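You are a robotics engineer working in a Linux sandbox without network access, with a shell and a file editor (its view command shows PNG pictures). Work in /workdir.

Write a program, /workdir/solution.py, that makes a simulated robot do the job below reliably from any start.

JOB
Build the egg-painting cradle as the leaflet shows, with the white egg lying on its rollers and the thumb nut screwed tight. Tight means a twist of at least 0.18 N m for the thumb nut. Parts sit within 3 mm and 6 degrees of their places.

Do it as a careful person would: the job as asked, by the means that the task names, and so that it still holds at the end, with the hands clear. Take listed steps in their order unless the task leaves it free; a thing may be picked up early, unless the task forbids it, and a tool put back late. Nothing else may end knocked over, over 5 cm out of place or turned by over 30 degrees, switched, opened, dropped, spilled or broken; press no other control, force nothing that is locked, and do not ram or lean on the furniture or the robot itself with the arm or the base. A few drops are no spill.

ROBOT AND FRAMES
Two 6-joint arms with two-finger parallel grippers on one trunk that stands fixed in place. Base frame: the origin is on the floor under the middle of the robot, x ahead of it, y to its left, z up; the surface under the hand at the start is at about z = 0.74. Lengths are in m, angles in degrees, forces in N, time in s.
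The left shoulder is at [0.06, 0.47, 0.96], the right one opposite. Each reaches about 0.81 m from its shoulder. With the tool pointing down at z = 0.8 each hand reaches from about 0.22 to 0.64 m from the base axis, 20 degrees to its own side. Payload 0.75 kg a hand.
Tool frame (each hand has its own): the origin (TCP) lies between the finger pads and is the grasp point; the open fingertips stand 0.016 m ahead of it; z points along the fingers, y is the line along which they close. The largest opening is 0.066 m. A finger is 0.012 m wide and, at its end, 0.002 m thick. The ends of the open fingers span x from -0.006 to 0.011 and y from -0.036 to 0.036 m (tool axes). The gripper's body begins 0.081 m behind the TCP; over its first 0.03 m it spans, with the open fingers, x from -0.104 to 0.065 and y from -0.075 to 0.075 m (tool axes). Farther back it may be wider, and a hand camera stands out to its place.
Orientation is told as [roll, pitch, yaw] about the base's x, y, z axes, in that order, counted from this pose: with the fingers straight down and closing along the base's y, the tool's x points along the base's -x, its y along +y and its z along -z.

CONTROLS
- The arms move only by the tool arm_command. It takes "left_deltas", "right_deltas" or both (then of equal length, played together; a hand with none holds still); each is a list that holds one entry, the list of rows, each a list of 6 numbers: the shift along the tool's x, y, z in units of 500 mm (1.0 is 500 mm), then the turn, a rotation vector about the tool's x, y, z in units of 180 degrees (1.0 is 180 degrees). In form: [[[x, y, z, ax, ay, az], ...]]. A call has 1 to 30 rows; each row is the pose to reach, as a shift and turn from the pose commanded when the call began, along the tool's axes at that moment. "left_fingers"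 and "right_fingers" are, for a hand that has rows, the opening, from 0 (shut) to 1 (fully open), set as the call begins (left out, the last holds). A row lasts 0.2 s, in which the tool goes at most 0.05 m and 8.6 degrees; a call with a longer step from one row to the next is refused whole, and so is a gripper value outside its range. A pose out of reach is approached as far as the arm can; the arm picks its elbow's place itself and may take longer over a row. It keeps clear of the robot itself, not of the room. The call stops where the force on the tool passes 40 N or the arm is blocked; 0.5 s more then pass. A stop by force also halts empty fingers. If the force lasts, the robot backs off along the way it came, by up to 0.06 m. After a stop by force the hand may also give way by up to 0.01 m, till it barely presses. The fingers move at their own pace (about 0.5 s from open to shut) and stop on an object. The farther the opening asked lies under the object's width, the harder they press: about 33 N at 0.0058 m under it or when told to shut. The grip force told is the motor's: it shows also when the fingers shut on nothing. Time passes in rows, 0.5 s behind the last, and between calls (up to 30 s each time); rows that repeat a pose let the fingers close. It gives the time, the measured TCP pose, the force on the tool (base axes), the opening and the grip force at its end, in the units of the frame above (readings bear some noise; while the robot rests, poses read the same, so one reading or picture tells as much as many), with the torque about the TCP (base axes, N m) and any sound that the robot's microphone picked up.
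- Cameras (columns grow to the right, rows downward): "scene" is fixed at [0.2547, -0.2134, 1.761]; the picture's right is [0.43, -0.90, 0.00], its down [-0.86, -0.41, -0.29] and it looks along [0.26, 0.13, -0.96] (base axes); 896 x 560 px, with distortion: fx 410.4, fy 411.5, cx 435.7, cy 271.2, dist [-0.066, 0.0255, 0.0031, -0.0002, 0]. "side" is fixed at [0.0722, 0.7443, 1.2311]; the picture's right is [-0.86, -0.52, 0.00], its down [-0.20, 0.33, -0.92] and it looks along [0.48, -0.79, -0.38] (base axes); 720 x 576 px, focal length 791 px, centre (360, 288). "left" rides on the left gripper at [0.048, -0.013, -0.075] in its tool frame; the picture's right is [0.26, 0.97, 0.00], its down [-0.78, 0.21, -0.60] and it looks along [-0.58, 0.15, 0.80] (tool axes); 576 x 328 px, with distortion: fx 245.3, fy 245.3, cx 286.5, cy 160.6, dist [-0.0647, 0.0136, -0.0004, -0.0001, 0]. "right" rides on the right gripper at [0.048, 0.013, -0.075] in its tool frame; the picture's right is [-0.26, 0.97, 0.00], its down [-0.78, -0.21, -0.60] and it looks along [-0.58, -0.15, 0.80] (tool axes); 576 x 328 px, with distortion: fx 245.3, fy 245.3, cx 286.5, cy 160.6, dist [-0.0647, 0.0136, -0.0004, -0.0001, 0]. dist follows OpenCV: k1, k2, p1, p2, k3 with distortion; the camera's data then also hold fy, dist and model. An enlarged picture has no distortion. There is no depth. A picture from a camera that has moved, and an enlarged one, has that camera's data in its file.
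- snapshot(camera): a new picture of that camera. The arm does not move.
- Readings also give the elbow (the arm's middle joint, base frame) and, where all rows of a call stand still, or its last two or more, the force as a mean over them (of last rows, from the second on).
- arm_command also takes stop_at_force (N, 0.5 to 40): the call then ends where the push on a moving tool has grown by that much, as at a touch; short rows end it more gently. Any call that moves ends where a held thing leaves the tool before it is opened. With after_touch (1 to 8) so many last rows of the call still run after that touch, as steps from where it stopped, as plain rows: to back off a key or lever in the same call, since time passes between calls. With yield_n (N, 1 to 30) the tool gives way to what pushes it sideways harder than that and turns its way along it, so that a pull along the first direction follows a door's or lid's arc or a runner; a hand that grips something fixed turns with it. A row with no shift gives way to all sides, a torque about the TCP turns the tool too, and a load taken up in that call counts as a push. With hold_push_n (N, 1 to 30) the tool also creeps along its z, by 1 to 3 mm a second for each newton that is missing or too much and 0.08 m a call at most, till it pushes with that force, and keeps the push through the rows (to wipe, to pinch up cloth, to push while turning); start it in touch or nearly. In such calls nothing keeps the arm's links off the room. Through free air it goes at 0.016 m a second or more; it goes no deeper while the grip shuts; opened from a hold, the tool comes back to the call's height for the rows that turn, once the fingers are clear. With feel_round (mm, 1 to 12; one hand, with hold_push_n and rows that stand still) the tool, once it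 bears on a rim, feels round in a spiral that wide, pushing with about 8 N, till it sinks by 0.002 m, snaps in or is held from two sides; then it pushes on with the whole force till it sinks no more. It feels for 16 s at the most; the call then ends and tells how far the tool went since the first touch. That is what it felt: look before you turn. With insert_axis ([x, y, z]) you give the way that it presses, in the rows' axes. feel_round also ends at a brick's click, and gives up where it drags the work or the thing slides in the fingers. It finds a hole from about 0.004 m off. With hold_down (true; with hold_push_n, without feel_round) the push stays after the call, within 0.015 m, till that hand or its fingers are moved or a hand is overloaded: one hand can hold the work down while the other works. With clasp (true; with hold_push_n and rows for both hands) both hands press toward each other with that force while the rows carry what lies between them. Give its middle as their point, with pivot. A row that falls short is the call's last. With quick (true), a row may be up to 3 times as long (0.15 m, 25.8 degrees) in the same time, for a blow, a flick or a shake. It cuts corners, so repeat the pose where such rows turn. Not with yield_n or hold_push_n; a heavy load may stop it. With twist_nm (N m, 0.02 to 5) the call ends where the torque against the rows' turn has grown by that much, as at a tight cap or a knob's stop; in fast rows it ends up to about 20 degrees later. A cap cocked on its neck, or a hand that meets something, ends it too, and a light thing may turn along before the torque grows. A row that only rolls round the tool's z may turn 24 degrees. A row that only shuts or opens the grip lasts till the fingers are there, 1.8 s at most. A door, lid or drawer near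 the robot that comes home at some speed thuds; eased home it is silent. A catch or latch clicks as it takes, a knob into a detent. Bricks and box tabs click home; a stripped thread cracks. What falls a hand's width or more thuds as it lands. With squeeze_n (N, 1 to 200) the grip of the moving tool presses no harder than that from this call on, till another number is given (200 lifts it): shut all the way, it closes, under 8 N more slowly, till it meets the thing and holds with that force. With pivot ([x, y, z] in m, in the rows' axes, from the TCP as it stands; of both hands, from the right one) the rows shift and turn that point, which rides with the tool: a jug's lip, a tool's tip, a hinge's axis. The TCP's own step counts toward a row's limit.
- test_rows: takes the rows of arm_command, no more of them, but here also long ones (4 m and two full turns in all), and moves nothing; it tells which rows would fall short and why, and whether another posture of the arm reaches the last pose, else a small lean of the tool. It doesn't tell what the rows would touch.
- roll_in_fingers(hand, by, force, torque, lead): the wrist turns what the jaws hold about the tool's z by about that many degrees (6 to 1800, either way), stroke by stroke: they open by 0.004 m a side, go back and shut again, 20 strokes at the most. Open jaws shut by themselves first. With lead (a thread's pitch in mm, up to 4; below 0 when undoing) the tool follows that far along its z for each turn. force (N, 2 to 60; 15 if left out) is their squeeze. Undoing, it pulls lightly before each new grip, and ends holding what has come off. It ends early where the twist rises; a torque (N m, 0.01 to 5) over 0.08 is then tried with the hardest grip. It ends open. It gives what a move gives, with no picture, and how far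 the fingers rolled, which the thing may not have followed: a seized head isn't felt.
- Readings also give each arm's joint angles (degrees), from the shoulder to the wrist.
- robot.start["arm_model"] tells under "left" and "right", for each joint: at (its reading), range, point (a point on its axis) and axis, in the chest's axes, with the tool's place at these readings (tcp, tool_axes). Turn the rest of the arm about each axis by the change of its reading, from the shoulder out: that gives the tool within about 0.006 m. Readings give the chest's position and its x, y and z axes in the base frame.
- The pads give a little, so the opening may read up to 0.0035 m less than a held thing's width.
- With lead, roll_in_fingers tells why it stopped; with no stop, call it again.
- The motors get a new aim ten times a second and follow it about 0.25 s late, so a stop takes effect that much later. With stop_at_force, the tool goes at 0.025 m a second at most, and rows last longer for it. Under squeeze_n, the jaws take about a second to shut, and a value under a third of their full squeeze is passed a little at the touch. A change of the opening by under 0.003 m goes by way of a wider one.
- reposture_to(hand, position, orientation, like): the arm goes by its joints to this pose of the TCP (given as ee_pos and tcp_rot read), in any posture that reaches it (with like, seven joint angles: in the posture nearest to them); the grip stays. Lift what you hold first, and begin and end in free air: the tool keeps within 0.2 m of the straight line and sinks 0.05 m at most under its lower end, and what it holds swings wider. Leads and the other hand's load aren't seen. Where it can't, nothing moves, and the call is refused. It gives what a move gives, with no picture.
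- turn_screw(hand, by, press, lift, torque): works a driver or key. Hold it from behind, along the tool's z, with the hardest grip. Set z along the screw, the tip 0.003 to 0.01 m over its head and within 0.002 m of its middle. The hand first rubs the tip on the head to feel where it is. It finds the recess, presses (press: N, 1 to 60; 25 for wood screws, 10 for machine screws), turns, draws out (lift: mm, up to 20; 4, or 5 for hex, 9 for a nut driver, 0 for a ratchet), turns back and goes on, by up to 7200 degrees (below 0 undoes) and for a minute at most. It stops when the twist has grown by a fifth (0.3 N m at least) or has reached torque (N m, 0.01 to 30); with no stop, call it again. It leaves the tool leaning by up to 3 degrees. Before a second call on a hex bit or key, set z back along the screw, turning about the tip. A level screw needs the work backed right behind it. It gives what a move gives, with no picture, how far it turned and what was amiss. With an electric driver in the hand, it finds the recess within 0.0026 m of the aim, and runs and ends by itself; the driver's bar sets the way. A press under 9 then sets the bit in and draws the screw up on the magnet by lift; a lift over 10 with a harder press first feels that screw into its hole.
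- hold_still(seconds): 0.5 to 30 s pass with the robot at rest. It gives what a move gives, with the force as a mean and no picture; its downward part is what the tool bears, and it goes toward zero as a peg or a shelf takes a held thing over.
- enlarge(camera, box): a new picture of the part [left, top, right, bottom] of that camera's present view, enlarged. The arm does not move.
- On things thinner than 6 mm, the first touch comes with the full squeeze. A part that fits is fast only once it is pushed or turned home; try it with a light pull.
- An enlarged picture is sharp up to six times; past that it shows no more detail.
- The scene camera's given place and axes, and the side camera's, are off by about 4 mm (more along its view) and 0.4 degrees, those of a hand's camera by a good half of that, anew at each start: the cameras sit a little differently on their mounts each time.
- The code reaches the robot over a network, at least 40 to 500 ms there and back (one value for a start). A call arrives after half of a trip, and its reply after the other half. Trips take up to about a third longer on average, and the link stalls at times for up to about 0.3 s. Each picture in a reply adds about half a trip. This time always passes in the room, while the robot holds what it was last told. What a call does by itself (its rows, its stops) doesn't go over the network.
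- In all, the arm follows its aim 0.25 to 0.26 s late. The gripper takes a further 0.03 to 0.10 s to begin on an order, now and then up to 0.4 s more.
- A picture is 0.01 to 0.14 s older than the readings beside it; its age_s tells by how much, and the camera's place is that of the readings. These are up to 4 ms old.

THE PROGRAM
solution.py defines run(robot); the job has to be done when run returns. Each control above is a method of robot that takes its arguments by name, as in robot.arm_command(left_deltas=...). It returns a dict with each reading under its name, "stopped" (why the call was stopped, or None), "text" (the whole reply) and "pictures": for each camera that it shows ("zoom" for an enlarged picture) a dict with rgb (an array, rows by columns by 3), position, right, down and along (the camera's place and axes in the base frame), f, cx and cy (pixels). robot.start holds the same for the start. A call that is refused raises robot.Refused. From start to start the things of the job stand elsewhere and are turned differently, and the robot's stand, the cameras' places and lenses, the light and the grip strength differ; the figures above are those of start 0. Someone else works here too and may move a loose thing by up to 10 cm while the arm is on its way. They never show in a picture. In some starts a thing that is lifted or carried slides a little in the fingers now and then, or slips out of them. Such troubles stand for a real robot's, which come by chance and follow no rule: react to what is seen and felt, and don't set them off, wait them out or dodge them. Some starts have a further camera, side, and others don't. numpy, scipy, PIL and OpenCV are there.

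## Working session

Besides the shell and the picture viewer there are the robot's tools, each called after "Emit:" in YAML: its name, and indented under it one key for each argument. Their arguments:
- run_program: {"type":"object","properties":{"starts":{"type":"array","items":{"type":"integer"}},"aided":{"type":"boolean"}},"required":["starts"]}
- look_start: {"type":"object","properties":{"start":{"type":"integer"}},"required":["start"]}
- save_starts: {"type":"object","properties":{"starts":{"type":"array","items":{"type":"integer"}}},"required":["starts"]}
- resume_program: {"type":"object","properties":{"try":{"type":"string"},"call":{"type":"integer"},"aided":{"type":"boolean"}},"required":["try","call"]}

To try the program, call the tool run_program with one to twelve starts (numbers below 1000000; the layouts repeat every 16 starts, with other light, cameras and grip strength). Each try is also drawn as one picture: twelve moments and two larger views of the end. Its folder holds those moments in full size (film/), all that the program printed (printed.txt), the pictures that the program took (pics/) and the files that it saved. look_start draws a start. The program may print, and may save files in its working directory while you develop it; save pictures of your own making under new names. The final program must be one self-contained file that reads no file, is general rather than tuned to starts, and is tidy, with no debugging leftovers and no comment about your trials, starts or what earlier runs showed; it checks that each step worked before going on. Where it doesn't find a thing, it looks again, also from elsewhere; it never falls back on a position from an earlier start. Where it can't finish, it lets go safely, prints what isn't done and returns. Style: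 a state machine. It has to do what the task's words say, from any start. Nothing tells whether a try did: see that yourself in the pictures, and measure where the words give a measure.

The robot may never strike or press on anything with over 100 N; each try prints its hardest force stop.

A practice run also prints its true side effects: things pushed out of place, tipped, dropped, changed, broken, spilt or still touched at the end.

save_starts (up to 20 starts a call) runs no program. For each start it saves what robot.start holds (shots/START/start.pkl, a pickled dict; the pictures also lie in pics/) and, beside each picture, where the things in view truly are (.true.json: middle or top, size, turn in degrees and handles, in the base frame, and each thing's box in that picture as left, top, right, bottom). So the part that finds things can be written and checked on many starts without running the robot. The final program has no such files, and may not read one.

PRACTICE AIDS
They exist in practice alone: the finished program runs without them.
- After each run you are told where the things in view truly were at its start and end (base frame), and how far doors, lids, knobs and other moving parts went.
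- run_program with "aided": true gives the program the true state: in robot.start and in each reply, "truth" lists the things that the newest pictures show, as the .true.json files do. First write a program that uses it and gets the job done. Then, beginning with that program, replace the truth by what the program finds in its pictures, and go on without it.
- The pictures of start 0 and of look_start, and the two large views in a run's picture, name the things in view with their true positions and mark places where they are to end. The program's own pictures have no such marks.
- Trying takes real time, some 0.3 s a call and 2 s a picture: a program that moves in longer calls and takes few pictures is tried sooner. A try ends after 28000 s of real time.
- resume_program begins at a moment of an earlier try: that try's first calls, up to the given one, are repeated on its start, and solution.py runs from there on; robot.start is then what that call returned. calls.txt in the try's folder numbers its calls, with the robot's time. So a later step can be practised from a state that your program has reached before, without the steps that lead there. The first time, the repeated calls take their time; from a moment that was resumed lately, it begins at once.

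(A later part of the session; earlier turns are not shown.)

```bash
cd /workdir; ls runs/003*/ runs/003*/pics | tr '\n' ' '; cat runs/003*/printed.txt | cut -c1-150| head -c 7000
```

```text
runs/003_start0/: calls.txt film film.png log.pkl pics printed.txt solution.py  runs/003_start0/pics: 000_left.json 000_left.png 000_right.json 000_right.png 000_scene.json 000_scene.png 000_side.json 000_side.png 007_left.json 007_left.png 012_left.json 012_left.png 018_left.json 018_left.png 028_left.json 028_left.png 038_left.json 038_left.png 048_left.json 048_left.png 059_left.json 059_left.png 069_left.json 069_left.png 079_left.json 079_left.png 082_scene.json 082_scene.png 083_side.json 083_side.png 085_left.json 085_left.png 086_zoom.json 086_zoom.png 087_zoom.json 087_zoom.png t: 2.4
left_ee_pos: [0.3134, 0.1664, 1.08]
left_tcp_rot: [0.7, 0.3, -0.1]
left_ft_force: [0.4, -0.6, 1.7]
left_torque: [-0.04, 0.0, 0.01]
left_width: 0.066
left_grip_force: 0.0
left_joint angles: [50.2, 7.8, 0.0, 76.3, -0.2, 96.7, 50.1]
left_elbow: [0.124, 0.3928, 1.249]
right_ee_pos: [0.2997, -0.3994, 1.0457]
right_tcp_rot: [0.3, 1.1, 0.0]
right_ft_force: [5.4, 2.4, 2.1]
right_torque: [-0.09, 0.19, 0.01]
right_width: 0.066
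right_grip_force: 0.1
right_joint angles: [15.9, -19.9, 0.0, 113.2, 0.6, 87.7, 15.9]
right_elbow: [0.015, -0.483, 1.262]
right joints allow a turn about the tool's z of: [160.0, -190.0]
chest position: [0.0002, 0.0, 0.96]
chest axes: [[1.0, 0.0, 0.0], [0.0, 1.0, 0.0], [0.0, 0.0, 1.0]] [] 0.9432194232940674 ['stopped', 'text', 't', 'left_ee_pos', 'left_tcp_rot', 'left_ft
go0 t 4.3 [0.484, 0.0936, 0.9728] [0.0, 0.1, 0.3] F [-3.3, 2.7, -0.5] [41.6, 57.0, 0.0, 13.7, 0.1, 109.4, 41.8] 0.066 None
go1 t 5.1 [0.4852, 0.0934, 0.971] [-0.1, 0.0, 0.2] F [-1.6, 1.1, 1.4] [41.5, 57.9, 0.0, 12.2, 0.1, 109.8, 41.7] 0.066 None
go2 t 5.9 [0.4855, 0.0931, 0.9699] [-0.1, 0.1, 0.3] F [-1.3, 0.7, 2.1] [41.5, 58.1, 0.0, 12.1, 0.1, 109.9, 41.7] 0.066 None
go3 t 6.6 [0.4861, 0.0937, 0.969] [0.0, 0.1, 0.3] F [-1.3, 0.5, 1.8] [41.4, 58.2, 0.0, 12.1, 0.1, 109.9, 41.7] 0.066 None
0.4058690071105957 ['stopped', 'text', 'taken', 'truth', 'pictures']
go0 t 7.7 [0.5053, 0.0873, 0.9143] [-0.3, -0.2, -0.1] F [0.6, -0.4, 1.1] [40.7, 63.1, 0.0, 13.1, 0.1, 103.4, 40.5] 0.066 None
go1 t 8.4 [0.507, 0.0862, 0.9006] [-0.1, 0.0, -0.1] F [-1.8, 1.7, 1.9] [40.6, 63.8, 0.0, 14.4, 0.1, 101.7, 40.5] 0.066 None
go2 t 9.2 [0.5106, 0.085, 0.8878] [-0.2, -0.1, -0.1] F [-3.1, 1.6, 0.6] [40.5, 65.5, 0.0, 13.6, 0.1, 100.8, 40.4] 0.066 None
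go3 t 10.0 [0.512, 0.0846, 0.884] [-0.3, -0.2, -0.1] F [-2.4, 1.3, 2.4] [40.4, 66.3, 0.0, 12.6, 0.1, 100.9, 40.3] 0.066 None
0.4391906261444092 ['stopped', 'text', 'taken', 'truth', 'pictures']
go0 t 11.0 [0.5194, 0.0798, 0.8355] [-0.4, -0.4, -0.1] F [0.8, -0.9, 2.0] [40.3, 69.4, 0.0, 15.7, 0.1, 94.3, 40.2] 0.066 None
go1 t 11.8 [0.5193, 0.08, 0.8341] [-0.4, -0.3, -0.1] F [-0.4, -0.2, 2.4] [40.3, 69.5, 0.0, 15.8, 0.1, 94.3, 40.2] 0.066 None
go2 t 12.7 [0.5178, 0.0817, 0.8236] [0.3, 0.2, -0.1] F [-6.0, 4.4, 0.4] [40.3, 69.5, 0.0, 17.8, 0.0, 93.1, 40.2] 0.066 None
go3 t 13.5 [0.5185, 0.0813, 0.8261] [0.2, 0.1, -0.1] F [-7.4, 4.8, 0.8] [40.3, 69.7, 0.0, 17.0, 0.0, 93.6, 40.2] 0.066 None
0.4034144878387451 ['stopped', 'text', 'taken', 'truth', 'pictures']
ax0 1 t 14.3 [0.5186, 0.0817, 0.8262] [0.2, 0.1, 0.0] F [-6.4, 4.3, 1.2] [40.3, 69.7, 0.0, 16.9, 0.0, 93.6, 40.2] 0.066 None
ax0 1 t 15.1 [0.5197, 0.0817, 0.8266] [0.1, 0.0, 0.0] F [-4.0, 2.6, 1.3] [40.2, 70.9, 0.0, 14.4, 0.0, 94.8, 40.1] 0.066 None
ax0 1 t 15.9 [0.52, 0.0819, 0.8265] [0.1, 0.0, 0.0] F [-2.6, 2.3, 1.2] [40.2, 71.4, 0.0, 13.5, 0.0, 95.3, 40.1] 0.066 None
ax0 1 t 16.6 [0.5201, 0.0818, 0.8267] [0.1, 0.0, 0.0] F [-3.4, 1.9, 1.6] [40.2, 71.4, 0.0, 13.4, 0.0, 95.3, 40.1] 0.066 None
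ax0 1 t 17.4 [0.5202, 0.0821, 0.8267] [0.1, 0.0, 0.0] F [-1.6, 2.2, 1.5] [40.1, 71.5, 0.0, 13.2, 0.0, 95.4, 40.1] 0.066 None
ax0 1 t 18.2 [0.521, 0.083, 0.8267] [0.1, 0.0, 0.0] F [-0.9, 1.5, 1.2] [40.0, 71.5, 0.0, 13.2, 0.0, 95.4, 40.0] 0.066 None
ax0 1 t 18.9 [0.521, 0.083, 0.8266] [0.1, 0.0, 0.0] F [-1.2, 0.6, 1.6] [40.0, 71.5, 0.0, 13.2, 0.0, 95.4, 40.0] 0.066 None
ax0 1 t 19.7 [0.5211, 0.083, 0.8265] [0.1, 0.0, 0.0] F [-1.2, 1.5, 1.5] [40.0, 71.5, 0.0, 13.2, 0.0, 95.4, 40.0] 0.066 None
ax0 -1 t 20.5 [0.5212, 0.0831, 0.8264] [0.1, 0.0, 0.0] F [-0.4, -0.7, 1.3] [40.0, 71.7, 0.0, 12.9, 0.0, 95.5, 40.0] 0.066 None
ax0 -1 t 21.5 [0.5165, 0.0873, 0.8051] [1.4, 1.6, 0.0] F [6.0, -4.5, -4.4] [40.0, 71.1, 0.0, 18.3, 0.0, 92.8, 40.0] 0.066 None
ax0 -1 t 22.2 [0.5152, 0.0884, 0.8051] [1.3, 1.4, 0.0] F [12.2, -10.0, -0.7] [40.0, 68.6, 0.0, 23.1, 0.0, 90.2, 40.0] 0.066 None
ax0 -1 t 23.0 [0.5151, 0.0884, 0.805] [1.3, 1.4, 0.0] F [12.1, -9.9, -1.5] [40.0, 68.6, 0.0, 23.3, 0.0, 90.1, 40.0] 0.066 None
ax0 -1 t 23.9 [0.5147, 0.0887, 0.8043] [1.3, 1.5, 0.0] F [12.8, -9.8, -2.5] [40.0, 68.2, 0.0, 24.1, 0.0, 89.7, 40.0] 0.066 None
ax0 -1 t 24.6 [0.5135, 0.089, 0.8055] [1.3, 1.5, 0.0] F [13.3, -10.8, -1.9] [40.1, 67.4, 0.0, 25.6, 0.0, 89.0, 40.0] 0.066 None
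ax0 -1 t 25.4 [0.5126, 0.089, 0.8052] [1.3, 1.4, 0.0] F [14.1, -11.7, -2.4] [40.1, 66.7, 0.0, 27.0, 0.0, 88.3, 40.0] 0.066 None
ax0 -1 t 26.2 [0.5119, 0.0886, 0.8051] [1.3, 1.4, 0.0] F [13.6, -11.0, -1.6] [40.2, 66.5, 0.0, 27.5, -0.1, 88.0, 40.1] 0.066 None
ax1 1 t 27.0 [0.511, 0.089, 0.8043] [1.3, 1.5, 0.0] F [14.1, -11.2, -2.7] [40.2, 66.0, 0.0, 28.4, -0.1, 87.5, 40.1] 0.066 None
ax1 1 t 27.8 [0.5107, 0.0894, 0.805] [1.3, 1.5, 0.0] F [11.6, -8.9, -2.8] [40.2, 65.8, 0.0, 28.9, -0.1, 87.4, 40.1] 0.066 None
ax1 1 t 28.6 [0.5102, 0.0899, 0.8048] [1.3, 1.5, 0.0] F [14.0, -11.9, -1.7] [40.2, 65.2, 0.0, 30.0, -0.1, 86.8, 40.1] 0.066 None
ax1 1 t 29.3 [0.5099, 0.0903, 0.8049] [1.3, 1.4, 0.0] F [13.3, -12.3, -1.7] [40.2, 64.9, 0.0, 30.7, -0.1, 86.5, 40.1] 0.066 None
ax1 1 t 30.1 [0.51, 0.0917, 0.8053] [1.3, 1.4, 0.1] F [14.7, -12.1, -1.8] [40.1, 64.4, 0.0, 31.6, -0.1, 86.0, 40.1] 0.066 None
ax1 1 t 30.9 [0.5099, 0.092, 0.8053] [1.3, 1.4, 0.1] F [14.2, -11.4, -1.3] [40.1, 64.3, 0.0, 31.8, -0.1, 85.9, 40.1] 0.066 None
ax1 1 t 31.6 [0.5099, 0.0937, 0.8049] [1.3, 1.4, 0.1] F [13.2, -11.4, -2.0] [39.9, 63.8, 0.0, 32.8, -0.1, 85.4, 40.0] 0.066 None
ax1 1 t 32.4 [0.5099, 0.0938, 0.8051] [1.3, 1.4, 0.1] F [13.8, -11.4, -1.7] [39.9, 63.7, 0.0, 32.9, -0.1, 85.4, 40.0] 0.066 None
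ax1 -1 t 33.2 [0.5099, 0.0939, 0.8052] [1.3, 1.4, 0.1] F [12.5, -10.6, -2.5] [39.9, 63.7, 0.0, 32.9, -0.1, 85.4, 40.0] 0.066 None
ax1 -1 t 34.0 [0.51, 0.0939, 0.8054] [1.3, 1.4, 0.1] F [3.8, -3.4, -2.6] [39.9, 63.7, 0.0, 32.9, -0.1, 85.4, 40.0] 0.066 None
ax1 -1 t 34.7 [0.5111, 0.0929, 0.8082] [1.1, 1.2, 0.1] F [-4.5, 4.3, -3.3] [39.9, 63.7, 0.0, 32.3, -0.1, 85.6, 40.0] 0.066 None
ax1 -1 t 35.5 [0.5112, 0.0927, 0.8088] [1.1, 1.1, 0.1] F [-4.8, 3.8, -2.3] [39.9, 63.7, 0.0, 32.2, -0.1, 85.7, 40.0] 0.066 None
ax1 -1 t 36.3 [0.5128, 0.0904, 0.8142] [0.7, 0.7, 0.0] F [-7.2, 6.6, -1.7] [40.0, 63.7, 0.0, 31.2, -0.1, 86.1, 40.0] 0.066 None
ax1 -1 t 37.0 [0.5134, 0.0896, 0.8171] [0.6, 0.5, 0.0] F [-8.4, 8.3, -1.2] [40.0, 63.7, 0.0, 30.6, -0.1, 86.5, 40.0] 0.066 None
ax1 -1 t 37.8 [0.5141, 0.0877, 0.8217] [0.3, 0.2, 0.0] F [-10.3, 8.8, -1.1] [40.1, 63.8, 0.0, 29.6, -0.1, 87.0, 40.0] 0.066 None
ax1 -1 t 38.5 [0.5142, 0.0862, 0.8244] [0.1, 0.0, -0.1] F [-10.6, 10.8, -1.3] [40.2, 63.8, 0.0, 29.0, -0.1, 87.3, 40.1] 0.066 None
ax2 1 t 39.4 [0.5145, 0.0851, 0.8267] [0.0, -0.1, -0.1] F [-12.4, 9.8, 0.4] [40.3, 64.0, 0.0, 28.2, -0.1, 87.7, 40.2] 0.066 None
ax2 1 t 40.4 [0.5153, 0.0847, 0.829] [0.0, -0.2, -0.1] F [-5.9, 5.1, 0.7] [40.3, 64.0, 0.0, 27.7, -0.1, 88.1, 40.2] 0.066 None
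ax2 1 t 41.1 [0.5153, 0.0847, 0.8289] [0.0, -0.2, -0.1] F [-5.3, 4.7, 0.5] [40.3, 64.0, 0.0, 27.7, -0.1, 88.1, 40.2] 0.066 None
ax2 1 t 41.9 [0.5153, 0.0847, 0.8289] [0.0, -0.
```

```bash
cd /workdir; python3 - <<'E'
import json,pickle,cv2,numpy as np
for s in range(16):
    t=json.load(open(f'shots/{s}/pics/000_scene.true.json'))['things']
    st=pickle.load(open(f'shots/{s}/start.pkl','rb'))
    b=[o for o in t if o['name']=='cradle base'][0]['centre']
    m=st['arm_model']
    print(s,st['chest position'],st['chest axes'][0],m['left']['point'][1],m['right']['point'][1],b,list(st['pictures']), 'dL %.3f dR %.3f'%tuple(np.hypot(b[0]+0.04-m[k]['point'][1][0],b[1]-m[k]['point'][1][1]) for k in ('left','right')), st['pictures']['left']['f'], st['pictures']['side']['position'])
E
```

```text
0 [0.0002, 0.0, 0.96] [1.0, 0.0, 0.0] [0.06, 0.47, 0.0] [0.06, -0.47, 0.0] [0.533, 0.03, 0.815] ['scene', 'right', 'left', 'side'] dL 0.676 dR 0.716 245.3 [0.0722 0.7443 1.2311]
1 [0.0, 0.0001, 0.96] [1.0, 0.0, 0.0] [0.06, 0.47, 0.0] [0.06, -0.47, 0.0] [0.533, 0.03, 0.815] ['scene', 'right', 'left', 'side'] dL 0.676 dR 0.716 245.3 [6.0000e-04 1.1118e+00 1.3985e+00]
2 [-0.0002, -0.0001, 0.9599] [1.0, 0.0, 0.0] [0.06, 0.47, 0.0] [0.06, -0.47, 0.0] [0.482, 0.03, 0.815] ['scene', 'right', 'left', 'side'] dL 0.638 dR 0.681 245.3 [0.1728 0.7889 1.1532]
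3 [-0.0, 0.0, 0.96] [1.0, 0.0004, 0.0] [0.06, 0.47, 0.0] [0.06, -0.47, 0.0] [0.482, 0.03, 0.815] ['scene', 'right', 'left', 'side'] dL 0.638 dR 0.681 245.3 [0.2624 0.8174 1.2692]
4 [-0.0001, -0.0001, 0.9599] [1.0, 0.0, 0.0] [0.06, 0.47, 0.0] [0.06, -0.47, 0.0] [0.533, 0.03, 0.815] ['scene', 'right', 'left', 'side'] dL 0.676 dR 0.716 245.3 [0.0193 0.7493 1.1789]
5 [-0.0, -0.0001, 0.96] [1.0, 0.0, 0.0] [0.06, 0.47, 0.0] [0.06, -0.47, 0.0] [0.483, -0.07, 0.815] ['scene', 'right', 'left', 'side'] dL 0.711 dR 0.612 245.3 [0.2565 0.7491 1.1816]
6 [-0.0, 0.0001, 0.96] [1.0, 0.0004, 0.0] [0.06, 0.47, 0.0] [0.06, -0.47, 0.0] [0.483, -0.07, 0.815] ['scene', 'right', 'left', 'side'] dL 0.711 dR 0.612 245.3 [0.1357 0.6125 1.2169]
7 [-0.0001, -0.0, 0.9602] [1.0, 0.0004, 0.0] [0.06, 0.47, 0.0] [0.06, -0.47, 0.0] [0.532, 0.03, 0.815] ['scene', 'right', 'left', 'side'] dL 0.675 dR 0.716 245.3 [0.2903 0.7845 1.2429]
8 [-0.0, 0.0, 0.96] [1.0, 0.0, 0.0] [0.06, 0.47, 0.0] [0.06, -0.47, 0.0] [0.483, -0.02, 0.815] ['scene', 'right', 'left', 'side'] dL 0.674 dR 0.646 245.3 [0.1051 0.7335 1.1385]
9 [0.0002, -0.0, 0.96] [1.0, 0.0, 0.0] [0.06, 0.47, 0.0] [0.06, -0.47, 0.0] [0.482, 0.03, 0.815] ['scene', 'right', 'left', 'side'] dL 0.638 dR 0.681 245.3 [-0.3622 -0.527   1.1415]
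10 [-0.0, 0.0001, 0.96] [1.0, 0.0004, 0.0] [0.06, 0.47, 0.0] [0.06, -0.47, 0.0] [0.482, 0.03, 0.815] ['scene', 'right', 'left', 'side'] dL 0.638 dR 0.681 245.3 [0.1339 0.8203 1.1191]
11 [-0.0001, 0.0, 0.9599] [1.0, 0.0004, 0.0] [0.06, 0.47, 0.0] [0.06, -0.47, 0.0] [0.533, -0.07, 0.815] ['scene', 'right', 'left', 'side'] dL 0.745 dR 0.651 245.3 [0.061  0.7782 1.0946]
12 [0.0, 0.0002, 0.9601] [1.0, 0.0, 0.0] [0.06, 0.47, 0.0] [0.06, -0.47, 0.0] [0.583, -0.02, 0.815] ['scene', 'right', 'left', 'side'] dL 0.746 dR 0.721 245.3 [0.093  1.9675 1.2008]
13 [0.0001, 0.0001, 0.96] [1.0, 0.0, 0.0] [0.06, 0.47, 0.0] [0.06, -0.47, 0.0] [0.533, 0.03, 0.815] ['scene', 'right', 'left', 'side'] dL 0.676 dR 0.716 245.3 [-0.0283  1.1266  1.2043]
14 [-0.0001, -0.0, 0.96] [1.0, 0.0004, 0.0] [0.06, 0.47, 0.0] [0.06, -0.47, 0.0] [0.483, -0.02, 0.815] ['scene', 'right', 'left', 'side'] dL 0.674 dR 0.646 245.3 [-0.2985 -0.5469  1.2816]
15 [-0.0001, -0.0001, 0.96] [1.0, 0.0, 0.0] [0.06, 0.47, 0.0] [0.06, -0.47, 0.0] [0.533, -0.02, 0.815] ['scene', 'right', 'left', 'side'] dL 0.709 dR 0.682 245.3 [0.5942 1.1293 1.1208]
```

View /workdir/runs/003_start0/pics/083_side.png

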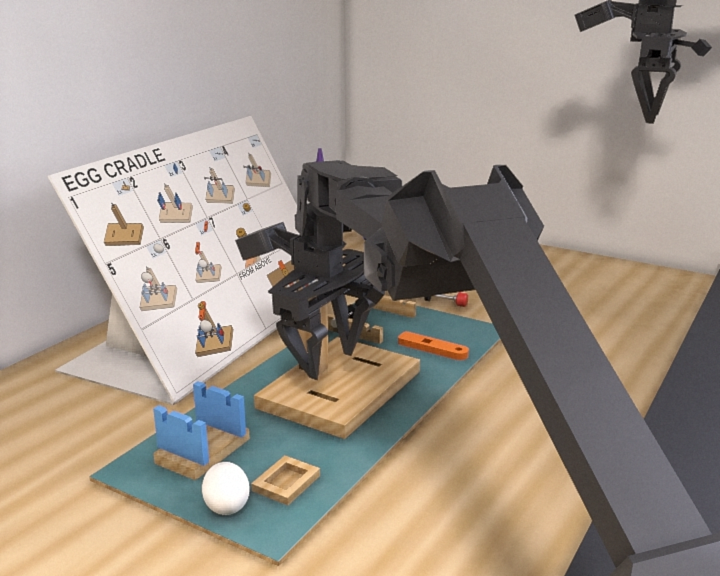

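```bash
cd /workdir; cat > dev/mont.py <<'E'
import sys,cv2,numpy as np
def mont(out,files,cols=2,w=None):
    ims=[cv2.imread(f) if isinstance(f,str) else f for f in files]
    w=w or ims[0].shape[1]; h=int(ims[0].shape[0]*w/ims[0].shape[1])
    o=[]
    for im,f in zip(ims,files):
        s=min(w/im.shape[1],h/im.shape[0]); r=cv2.resize(im,None,fx=s,fy=s,interpolation=cv2.INTER_AREA if s<1 else cv2.INTER_CUBIC)
        c=np.zeros((h,w,3),np.uint8); c[:min(h,r.shape[0]),:min(w,r.shape[1])]=r[:h,:w]
        if isinstance(f,str): cv2.putText(c,f.split('/')[-1][:-4],(3,12),0,0.4,(0,255,255),1)
        o.append(c)
    while len(o)%cols: o.append(np.zeros_like(o[0]))
    cv2.imwrite(out,np.vstack([np.hstack(o[i:i+cols]) for i in range(0,len(o),cols)]))
if __name__=='__main__':
    mont('/tmp/m.png',sys.argv[3:],int(sys.argv[1]),int(sys.argv[2]))
E
cd runs/003_start0/pics; python3 /workdir/dev/mont.py 2 576 007_left.png 012_left.png 018_left.png 085_left.png 086_zoom.png 087_zoom.png; cat 086_zoom.json 087_zoom.json
```

```text
{"position": [0.4667, 0.0709, 0.9003], "right": [-0.2544, 0.9671, 0.0028], "down": [0.7751, 0.2022, 0.5987], "along": [0.5784, 0.1544, -0.801], "f": 474.1, "cx": 284.8, "cy": 156.1, "age_s": 0.091}{"position": [0.4667, 0.0709, 0.9003], "right": [-0.2544, 0.9671, 0.0028], "down": [0.7751, 0.2021, 0.5986], "along": [0.5784, 0.1545, -0.801], "f": 225.4, "cx": 286.2, "cy": 159.3, "age_s": 0.104}
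```

View /tmp/m.png

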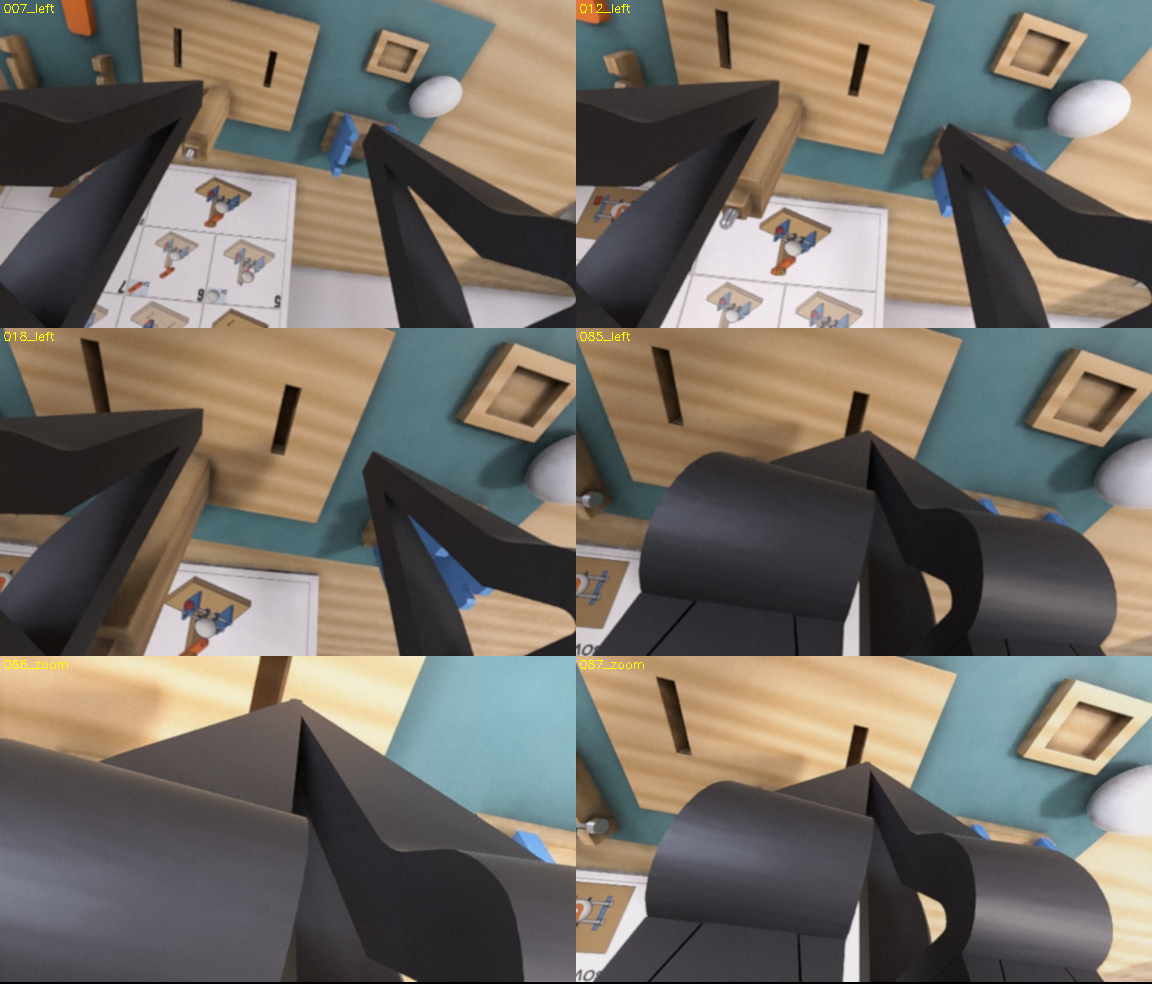

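```bash
cd /workdir; cat > dev/kin.py <<'E'
import numpy as np, pickle, time
from scipy.spatial.transform import Rotation as Rot
DOWN=np.diag([-1.,1,-1])
def rpy(r): return Rot.from_euler('xyz',r,degrees=True).as_matrix()@DOWN
def to_rpy(R): return Rot.from_matrix(R@DOWN).as_euler('xyz',degrees=True)
def rz(a): a=np.radians(a);c,s=np.cos(a),np.sin(a);return np.array([[c,-s,0],[s,c,0],[0,0,1]])
def ry(a): a=np.radians(a);c,s=np.cos(a),np.sin(a);return np.array([[c,0,s],[0,1,0],[-s,0,c]])
def rx(a): a=np.radians(a);c,s=np.cos(a),np.sin(a);return np.array([[1,0,0],[0,c,-s],[0,s,c]])
def pose(p=(0,0,0),R=np.eye(3)):
    T=np.eye(4);T[:3,:3]=R;T[:3,3]=p;return T
L1,L2,L3,OFF=0.30585,0.3,0.1997,11.227
def sh(s): return np.array([0.06,-0.47*s,0.96])
def fk(q,s):
    A=rz(s*q[0]); e=sh(s)+A@ry(q[1]+OFF)[:,2]*L1
    B=A@ry(q[1]+q[2]); w=e+B[:,2]*L2
    R=B@rz(s*q[3])@ry(q[4])@rz(s*q[5])
    return pose(w+R[:,2]*L3,R)
def ik(T,s):
    w=T[:3,3]-T[:3,2]*L3-sh(s); d=np.linalg.norm(w)
    a=np.degrees(np.arctan2(w[1],w[0]))
    b=np.arccos(np.clip((d*d-L1*L1-L2*L2)/(2*L1*L2),-1,1))
    u=np.arctan2(np.hypot(w[0],w[1]),w[2])-np.arctan2(L2*np.sin(b),L1+L2*np.cos(b))
    q2=np.degrees(u)-OFF;q3=np.degrees(b)+OFF
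    M=(rz(a)@ry(q2+q3)).T@T[:3,:3]
    return np.array([s*a,q2,q3,s*np.degrees(np.arctan2(M[1,2],M[0,2])),np.degrees(np.arccos(M[2,2])),s*np.degrees(np.arctan2(M[2,1],-M[2,0]))])
def jac(q,s):
    T=fk(q,s);J=np.zeros((6,6))
    for i in range(6):
        d=np.array(q,float);d[i]+=1e-3;U=fk(d,s)
        J[:3,i]=(U[:3,3]-T[:3,3])/np.radians(1e-3);J[3:,i]=Rot.from_matrix(U[:3,:3]@T[:3,:3].T).as_rotvec()/np.radians(1e-3)
    return J
def qread(r,k): return np.delete(np.array(r[k+'_joint angles']),2)
def Tread(r,k): return pose(r[k+'_ee_pos'],rpy(r[k+'_tcp_rot']))
def qfine(r,k):
    s=1 if k=='right' else -1
    q=qread(r,k);T=Tread(r,k);U=fk(q,s);J=jac(q,s)*np.pi/180
    e=np.r_[T[:3,3]-U[:3,3],Rot.from_matrix(T[:3,:3]@U[:3,:3].T).as_rotvec()]
    W=np.r_[[1/1e-4]*3,[1/np.radians(.04)]*3]
    return q+np.linalg.lstsq(np.vstack([J*W[:,None],np.eye(6)/.04]),np.r_[e*W,np.zeros(6)],rcond=None)[0]
class Arm:
    def __init__(a,robot,side):
        a.r=robot; a.k=side; a.s=1 if side=='right' else -1; a.last=robot.start; a.cmd=Tread(a.last,side)
    def repost(a,T):
        a.last=a.r.reposture_to(hand=a.k,position=list(T[:3,3]),orientation=list(to_rpy(T[:3,:3])),like=list(np.insert(ik(T,a.s),2,0)));a.cmd=T;return a.last
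    def rows(a,Ts,fingers=None,**kw):
        rows=[]
        for T in Ts:
            D=np.linalg.inv(a.cmd)@T
            rows.append([float(x) for x in np.r_[D[:3,3]/0.5,Rot.from_matrix(D[:3,:3]).as_rotvec()/np.pi]])
        g={a.k+'_deltas':[rows]}
        if fingers is not None: g[a.k+'_fingers']=fingers
        a.last=a.r.arm_command(**g,**kw); a.cmd=Ts[-1]
        if a.last['stopped']: print('STOP',a.last['stopped']); a.cmd=Tread(a.last,a.k)
        return a.last
    def go(a,T,step=0.04,hold=0,**kw):
        d=T[:3,3]-a.cmd[:3,3]; w=Rot.from_matrix(T[:3,:3]@a.cmd[:3,:3].T).as_rotvec()
        n=int(max(1,np.ceil(np.linalg.norm(d)/step),np.ceil(np.degrees(np.linalg.norm(w))/8)))
        Ts=[pose(a.cmd[:3,3]+d*k/n,Rot.from_rotvec(w*k/n).as_matrix()@a.cmd[:3,:3]) for k in range(1,n+1)]
        return a.rows(Ts+[Ts[-1]]*hold,**kw)
    def show(s,tag=''):
        l=s.last;k=s.k
        print(tag,'t',l['t'],l[k+'_ee_pos'],l[k+'_tcp_rot'],'F',l[k+'_ft_force'],l[k+'_torque'],l[k+'_width'],l['stopped'])
E
cat dev/kin.py > solution.py; cat >> solution.py <<'E'
def run(robot):
    L=Arm(robot,'left'); R=Arm(robot,'right')
    b=np.array([o for o in robot.start['truth'] if o['name']=='cradle base'][0]['centre'])
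    log=[]
    print(R.repost(pose([0.3,-0.5,1.05],rpy([0,0,0])))['text'])
    T0=pose([b[0]-0.06,b[1]+0.07,0.86],rpy([0,-35,0]))
    print(robot.test_rows(left_deltas=[[[-1.0,0,0,0,0,0]]]))
    L.repost(pose(T0[:3,3]+[-0.05,0,0.08],T0[:3,:3]))
    L.go(T0)
    q0=ik(T0,-1);print(q0)
    def rec(q,tag,pic=False,n=1):
        qa=ik(L.cmd,-1)
        r=L.rows([fk(qa+(q-qa)*k/n,-1) for k in range(1,n+1)])
        r={k:v for k,v in r.items() if k not in('truth','text')}
        log.append((tag,q.copy(),r,robot.enlarge(camera='left',box=[0,0,576,328])['pictures']['zoom'] if pic else None))
    amp=np.array([1,2,2,3,3,3.])
    tri=np.r_[np.arange(0,15),np.arange(15,-15,-1),np.arange(-15,16)]/15
    for i,u in enumerate(tri): rec(q0+amp*u*np.array([1,1,-1,1,1,1]),'tri',pic=i%3==0)
    rng=np.random.default_rng(0)
    for i in range(50): rec(q0+amp*1.3*rng.uniform(-1,1,6),'rnd1',pic=i%3==0)
    for i in range(40): rec(q0+amp*1.3*rng.uniform(-1,1,6),'rnd6',n=6)
    for i in range(5):
        robot.hold_still(seconds=3); rec(log[-1][1],'hold')
    pickle.dump(log,open('log.pkl','wb'))
E
```

```text
(no output)
```

Emit:
run_program:
  starts: [0,2]
  aided: true

```text
start 0: the program crashed; ended at 67 s after 109 calls; force stops 0; side effects: none; picture: runs/004_start0/film.png
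truly, at the start (base frame, m): bearing plate middle [0.59, 0.245, 0.777], turned -90.0 degrees; bearing plate middle [0.59, 0.185, 0.777], turned -90.0 degrees; plain roller middle [0.625, -0.16, 0.763], turned -90.0 degrees; drive roller middle [0.578, -0.286, 0.751], turned -171.0 degrees; wooden egg middle [0.508, 0.274, 0.768], turned -43.0 degrees; pen guide middle [0.485, -0.13, 0.751], turned -90.0 degrees; thumb nut middle [0.361, -0.219, 0.747], turned -100.0 degrees; cradle base middle [0.533, 0.03, 0.815], turned -90.0 degrees; project board middle [0.54, 0.03, 0.754], turned -90.0 degrees
truly, at the end (base frame, m): bearing plate middle [0.59, 0.245, 0.777], turned -90.0 degrees; bearing plate middle [0.59, 0.185, 0.777], turned -90.0 degrees; plain roller middle [0.625, -0.16, 0.763], turned -90.0 degrees; drive roller middle [0.578, -0.286, 0.751], turned -171.0 degrees; wooden egg middle [0.508, 0.274, 0.768], turned -43.0 degrees; pen guide middle [0.485, -0.13, 0.751], turned -90.0 degrees; thumb nut middle [0.361, -0.219, 0.747], turned -100.0 degrees; cradle base middle [0.533, 0.03, 0.815], turned -90.0 degrees; project board middle [0.54, 0.03, 0.754], turned -90.0 degrees; egg cradle leaflet middle [0.804, -0.046, 0.873], turned -85.0 degrees
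s the last pose from here)', 'left hand would fall short': 'row 1 (row 1: the arm is stretched; short by 0.341 m and 0.0 degrees; no clear posture reaches the last pose from here)', 'truth': [{'name': 'bearing plate', 'centre': [0.59, 0.245, 0.777], 'size': [0.008, 0.064, 0.058], 'yaw': -90.0, 'tilt': 0, 'foot_top_z': [0.748, 0.806]}, {'name': 'bearing plate', 'centre': [0.59, 0.185, 0.777], 'size': [0.008, 0.064, 0.058], 'yaw': -90.0, 'tilt': 0, 'foot_top_z': [0.748, 0.806]}, {'name': 'plain roller', 'centre': [0.625, -0.16, 0.763], 'size': [0.122, 0.022, 0.022], 'yaw': -90.0, 'tilt': 10, 'foot_top_z': [0.75, 0.776]}, {'name': 'drive roller', 'centre': [0.578, -0.286, 0.751], 'size': [0.137, 0.022, 0.022], 'yaw': -171.0, 'tilt': 0, 'foot_top_z': [0.74, 0.762]}, {'name': 'wooden egg', 'centre': [0.508, 0.274, 0.768], 'size': [0.058, 0.044, 0.044], 'yaw': -43.0, 'tilt': 0, 'foot_top_z': [0.746, 0.79]}, {'name': 'pen guide', 'centre': [0.485, -0.13, 0.751], 'size': [0.024, 0.1, 0.01], 'yaw': -90.0, 'tilt': 0, 'foot_top_z': [0.746, 0.756]}, {'name': 'thumb nut', 'centre': [0.361, -0.219, 0.747], 'size': [0.028, 0.028, 0.014], 'yaw': -100.0, 'tilt': 0, 'foot_top_z': [0.74, 0.754]}, {'name': 'cradle base', 'centre': [0.533, 0.03, 0.815], 'size': [0.18, 0.125, 0.138], 'yaw': -90.0, 'tilt': 0, 'foot_top_z': [0.746, 0.884]}, {'name': 'project board', 'centre': [0.54, 0.03, 0.754], 'size': [0.56, 0.24, 0.028], 'yaw': -90.0, 'tilt': 0, 'foot_top_z': [0.74, 0.768]}], 'pictures': {}}
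[ 51.10896527  33.91664797  86.55665586 -40.46433782  43.46515549
  77.2027877 ]
Traceback (most recent call last):
  File "solution.py", line 82, in run
    for i in range(50): rec(q0+amp*1.3*rng.uniform(-1,1,6),'rnd1',pic=i%3==0)
                        ~~~^^^^^^^^^^^^^^^^^^^^^^^^^^^^^^^^^^^^^^^^^^^^^^^^^^
  File "solution.py", line 75, in rec
    r=L.rows([fk(qa+(q-qa)*k/n,-1) for k in range(1,n+1)])
  File "solution.py", line 52, in rows
    a.last=a.r.arm_command(**g,**kw); a.cmd=Ts[-1]
           ~~~~~~~~~~~~~~~^^^^^^^^^^
Refused: row 1 steps farther than a row can; nothing moved

start 2: the program crashed; ended at 125 s after 109 calls; force stops 0; side effects: none; picture: runs/004_start2/film.png
truly, at the start (base frame, m): bearing plate middle [0.54, 0.245, 0.777], turned -90.0 degrees; bearing plate middle [0.54, 0.185, 0.777], turned -90.0 degrees; plain roller middle [0.467, -0.272, 0.751], turned -169.0 degrees; drive roller middle [0.523, -0.168, 0.763], turned -90.0 degrees; wooden egg middle [0.498, 0.307, 0.768], turned -178.0 degrees; pen guide middle [0.435, -0.13, 0.751], turned -90.0 degrees; thumb nut middle [0.376, -0.184, 0.753], turned -122.0 degrees; cradle base middle [0.482, 0.03, 0.815], turned -90.0 degrees; project board middle [0.49, 0.03, 0.754], turned -90.0 degrees; egg cradle leaflet middle [0.742, -0.043, 0.873], turned -95.0 degrees
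truly, at the end (base frame, m): bearing plate middle [0.54, 0.245, 0.777], turned -90.0 degrees; bearing plate middle [0.54, 0.185, 0.777], turned -90.0 degrees; plain roller middle [0.467, -0.272, 0.751], turned -169.0 degrees; drive roller middle [0.523, -0.168, 0.763], turned -90.0 degrees; wooden egg middle [0.498, 0.307, 0.768], turned -178.0 degrees; pen guide middle [0.435, -0.13, 0.751], turned -90.0 degrees; thumb nut middle [0.376, -0.184, 0.753], turned -122.0 degrees; cradle base middle [0.482, 0.03, 0.815], turned -90.0 degrees; project board middle [0.49, 0.03, 0.754], turned -90.0 degrees; egg cradle leaflet middle [0.742, -0.043, 0.873], turned -95.0 degrees
hes the last pose from here)', 'truth': [{'name': 'bearing plate', 'centre': [0.54, 0.245, 0.777], 'size': [0.008, 0.064, 0.058], 'yaw': -90.0, 'tilt': 0, 'foot_top_z': [0.748, 0.806]}, {'name': 'bearing plate', 'centre': [0.54, 0.185, 0.777], 'size': [0.008, 0.064, 0.058], 'yaw': -90.0, 'tilt': 0, 'foot_top_z': [0.748, 0.806]}, {'name': 'plain roller', 'centre': [0.467, -0.272, 0.751], 'size': [0.122, 0.022, 0.022], 'yaw': -169.0, 'tilt': 0, 'foot_top_z': [0.74, 0.762]}, {'name': 'drive roller', 'centre': [0.523, -0.168, 0.763], 'size': [0.137, 0.022, 0.022], 'yaw': -90.0, 'tilt': 9, 'foot_top_z': [0.75, 0.776]}, {'name': 'wooden egg', 'centre': [0.498, 0.307, 0.768], 'size': [0.058, 0.044, 0.044], 'yaw': -178.0, 'tilt': 0, 'foot_top_z': [0.746, 0.79]}, {'name': 'pen guide', 'centre': [0.435, -0.13, 0.751], 'size': [0.024, 0.1, 0.01], 'yaw': -90.0, 'tilt': 0, 'foot_top_z': [0.746, 0.756]}, {'name': 'thumb nut', 'centre': [0.376, -0.184, 0.753], 'size': [0.028, 0.028, 0.014], 'yaw': -122.0, 'tilt': 0, 'foot_top_z': [0.746, 0.76]}, {'name': 'cradle base', 'centre': [0.482, 0.03, 0.815], 'size': [0.18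, 0.125, 0.138], 'yaw': -90.0, 'tilt': 0, 'foot_top_z': [0.746, 0.884]}, {'name': 'project board', 'centre': [0.49, 0.03, 0.754], 'size': [0.56, 0.24, 0.028], 'yaw': -90.0, 'tilt': 0, 'foot_top_z': [0.74, 0.768]}, {'name': 'egg cradle leaflet', 'centre': [0.742, -0.043, 0.873], 'size': [0.42, 0.193, 0.265], 'yaw': -95.0, 'tilt': 0, 'foot_top_z': [0.74, 1.005]}], 'pictures': {}}
[ 56.22531025  29.05702111  95.39912931 -43.92366096  43.41612951
  85.74611358]
Traceback (most recent call last):
  File "solution.py", line 82, in run
    for i in range(50): rec(q0+amp*1.3*rng.uniform(-1,1,6),'rnd1',pic=i%3==0)
                        ~~~^^^^^^^^^^^^^^^^^^^^^^^^^^^^^^^^^^^^^^^^^^^^^^^^^^
  File "solution.py", line 75, in rec
    r=L.rows([fk(qa+(q-qa)*k/n,-1) for k in range(1,n+1)])
  File "solution.py", line 52, in rows
    a.last=a.r.arm_command(**g,**kw); a.cmd=Ts[-1]
           ~~~~~~~~~~~~~~~^^^^^^^^^^
Refused: row 1 steps farther than a row can; nothing moved
```

```bash
cd /workdir; ls runs; python3 -c "import matplotlib; print(matplotlib.__version__)"
```

```text
001_start0
003_start0
004_start0
004_start2Traceback (most recent call last):
  File "<string>", line 1, in <module>
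    import matplotlib; print(matplotlib.__version__)
    ^^^^^^^^^^^^^^^^^
ModuleNotFoundError: No module named 'matplotlib'
```

```bash
cd /workdir; python3 - <<'E'
s=open('solution.py').read()
s=s.replace("    print(robot.test_rows(left_deltas=[[[-1.0,0,0,0,0,0]]]))\n","")
s=s.replace("print(R.repost(pose([0.3,-0.5,1.05],rpy([0,0,0])))['text'])","R.repost(pose([0.3,-0.5,1.05],rpy([0,0,0])))")
s=s.replace("T0=pose([b[0]-0.06,b[1]+0.07,0.86],rpy([0,-35,0]))","T0=pose([b[0]-0.04,b[1]-0.02,0.86],rpy([0,-30,0]))")
s=s.replace("rec(q0+amp*1.3*rng.uniform(-1,1,6),'rnd1',pic=i%3==0)","rec(q0+amp*rng.uniform(-1,1,6),'rnd1',pic=i%3==0,n=2)").replace("amp*1.3","amp")
open('solution.py','w').write(s)
E
cat > dev/plot.py <<'E'
import numpy as np,cv2
COL=[(200,0,0),(0,0,220),(0,150,0),(0,140,220),(160,0,160),(0,0,0)]
def panel(series,title='',w=400,h=280,line=True):
    im=np.full((h,w,3),255,np.uint8)
    X=np.concatenate([s[0] for s in series]);Y=np.concatenate([s[1] for s in series])
    x0,x1,y0,y1=X.min(),X.max()+1e-9,Y.min(),Y.max()+1e-9
    for (x,y),c in zip(series,COL):
        P=np.c_[45+(np.array(x)-x0)/(x1-x0)*(w-55),h-20-(np.array(y)-y0)/(y1-y0)*(h-40)].astype(np.int32)
        if line: cv2.polylines(im,[P],False,c,1,cv2.LINE_AA)
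        for p in P: cv2.circle(im,tuple(map(int,p)),2,c,-1)
    for t,p in [(title,(50,12)),('%.2f'%y1,(0,24)),('%.2f'%y0,(0,h-20)),('%.2f'%x0,(40,h-4)),('%.2f'%x1,(w-50,h-4))]: cv2.putText(im,t,p,0,0.4,(0,0,0),1)
    return im
def grid(ps,cols,out='/tmp/m.png'):
    while len(ps)%cols: ps.append(ps[0]*0+255)
    cv2.imwrite(out,np.vstack([np.hstack(ps[i:i+cols]) for i in range(0,len(ps),cols)]))
E
```

```text
(no output)
```

Emit:
run_program:
  starts: [0,2]
  aided: true

```text
start 0: the program ran to its end; ended at 208 s after 222 calls; force stops 0; side effects: none; picture: runs/005_start0/film.png
truly, at the start (base frame, m): bearing plate middle [0.59, 0.245, 0.777], turned -90.0 degrees; bearing plate middle [0.59, 0.185, 0.777], turned -90.0 degrees; plain roller middle [0.625, -0.16, 0.763], turned -90.0 degrees; drive roller middle [0.578, -0.286, 0.751], turned -171.0 degrees; wooden egg middle [0.508, 0.274, 0.768], turned -43.0 degrees; pen guide middle [0.485, -0.13, 0.751], turned -90.0 degrees; thumb nut middle [0.361, -0.219, 0.747], turned -100.0 degrees; cradle base middle [0.533, 0.03, 0.815], turned -90.0 degrees; project board middle [0.54, 0.03, 0.754], turned -90.0 degrees
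truly, at the end (base frame, m): bearing plate middle [0.59, 0.245, 0.777], turned -90.0 degrees; bearing plate middle [0.59, 0.185, 0.777], turned -90.0 degrees; plain roller middle [0.625, -0.16, 0.763], turned -90.0 degrees; drive roller middle [0.578, -0.286, 0.751], turned -171.0 degrees; wooden egg middle [0.508, 0.274, 0.768], turned -43.0 degrees; pen guide middle [0.485, -0.13, 0.751], turned -90.0 degrees; thumb nut middle [0.361, -0.219, 0.747], turned -100.0 degrees; cradle base middle [0.533, 0.03, 0.815], turned -90.0 degrees; project board middle [0.54, 0.03, 0.754], turned -90.0 degrees; egg cradle leaflet middle [0.804, -0.046, 0.873], turned -85.0 degrees
[ 54.08647338  52.58430868  49.34962931 -27.23814847  62.22355275
  63.58503799]

start 2: the program ran to its end; ended at 323 s after 222 calls; force stops 0; side effects: none; picture: runs/005_start2/film.png
truly, at the start (base frame, m): bearing plate middle [0.54, 0.245, 0.777], turned -90.0 degrees; bearing plate middle [0.54, 0.185, 0.777], turned -90.0 degrees; plain roller middle [0.467, -0.272, 0.751], turned -169.0 degrees; drive roller middle [0.523, -0.168, 0.763], turned -90.0 degrees; wooden egg middle [0.498, 0.307, 0.768], turned -178.0 degrees; pen guide middle [0.435, -0.13, 0.751], turned -90.0 degrees; thumb nut middle [0.376, -0.184, 0.753], turned -122.0 degrees; cradle base middle [0.482, 0.03, 0.815], turned -90.0 degrees; project board middle [0.49, 0.03, 0.754], turned -90.0 degrees; egg cradle leaflet middle [0.742, -0.043, 0.873], turned -95.0 degrees
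truly, at the end (base frame, m): bearing plate middle [0.54, 0.245, 0.777], turned -90.0 degrees; bearing plate middle [0.54, 0.185, 0.777], turned -90.0 degrees; plain roller middle [0.467, -0.272, 0.751], turned -169.0 degrees; drive roller middle [0.523, -0.168, 0.763], turned -90.0 degrees; wooden egg middle [0.498, 0.307, 0.768], turned -178.0 degrees; pen guide middle [0.435, -0.13, 0.751], turned -90.0 degrees; thumb nut middle [0.376, -0.184, 0.753], turned -122.0 degrees; cradle base middle [0.482, 0.03, 0.815], turned -90.0 degrees; project board middle [0.49, 0.03, 0.754], turned -90.0 degrees; egg cradle leaflet middle [0.742, -0.043, 0.873], turned -95.0 degrees
[ 58.4763143   45.34561189  63.2248701  -30.01828044  58.42476453
  71.5239854 ]
```

```bash
cd /workdir; cat > /tmp/a.py <<'E'
import sys,glob; sys.path.insert(0,'/workdir/dev')
from kin import *; from plot import *
np.set_printoptions(precision=2,suppress=True,linewidth=150)
D=[pickle.load(open(f,'rb')) for f in sorted(glob.glob('/workdir/runs/005*/log.pkl'))]
ps=[]
for j in range(6):
    S=[]
    for log in D:
        c=np.array([l[1] for l in log]);q=np.array([qfine(l[2],'left') for l in log]);m=np.array([l[0]=='tri' for l in log])
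        S.append((c[m,j]-c[0,j],q[m,j]-c[0,j]))
    ps.append(panel(S,f'joint {j} tri'))
for j in range(6):
    S=[]
    for log in D:
        c=np.array([l[1] for l in log]);q=np.array([qfine(l[2],'left') for l in log])
        for t in('rnd1','rnd6'):
            m=np.array([l[0]==t for l in log])[1:]
            S.append(((c[1:,j]-q[:-1,j])[m],(c[1:,j]-q[1:,j])[m]))
    ps.append(panel(S,f'joint {j}: lag after vs demand',line=False))
grid(ps,3)
for log in D:
    print(log[0][1]); E=np.array([(Tread(l[2],'left')[:3,3]-fk(qread(l[2],'left'),-1)[:3,3])*1e3 for l in log]);print(E.mean(0),E.std(0))
    for l in log[-6:]: print(l[1]-qfine(l[2],'left'))
E
python3 /tmp/a.py
```

```text
[ 54.09  52.58  49.35 -27.24  62.22  63.59]
[ 0.08 -0.03 -0.  ] [0.28 0.28 0.37]
[-0.02 -2.45 -0.52 -0.56 -0.38  0.53]
[ 0.02 -2.4  -0.22 -0.57 -0.32  0.53]
[ 0.03 -2.29 -0.12 -0.57 -0.32  0.54]
[ 0.06 -2.21 -0.03 -0.55 -0.33  0.48]
[ 0.05 -2.17  0.02 -0.54 -0.31  0.45]
[ 0.08 -2.12  0.07 -0.52 -0.31  0.48]
[ 58.48  45.35  63.22 -30.02  58.42  71.52]
[ 0.09 -0.02 -0.03] [0.28 0.28 0.35]
[-0.22 -2.33 -0.93 -0.22 -0.08  0.11]
[-0.14 -2.21 -0.83 -0.16  0.2   0.08]
[-0.11 -2.04 -0.86 -0.11  0.26  0.07]
[-0.06 -1.94 -0.83 -0.14  0.3   0.08]
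[-0.06 -1.81 -0.84 -0.12  0.27  0.06]
[-0.07 -1.73 -0.81 -0.05  0.3   0.06]
```

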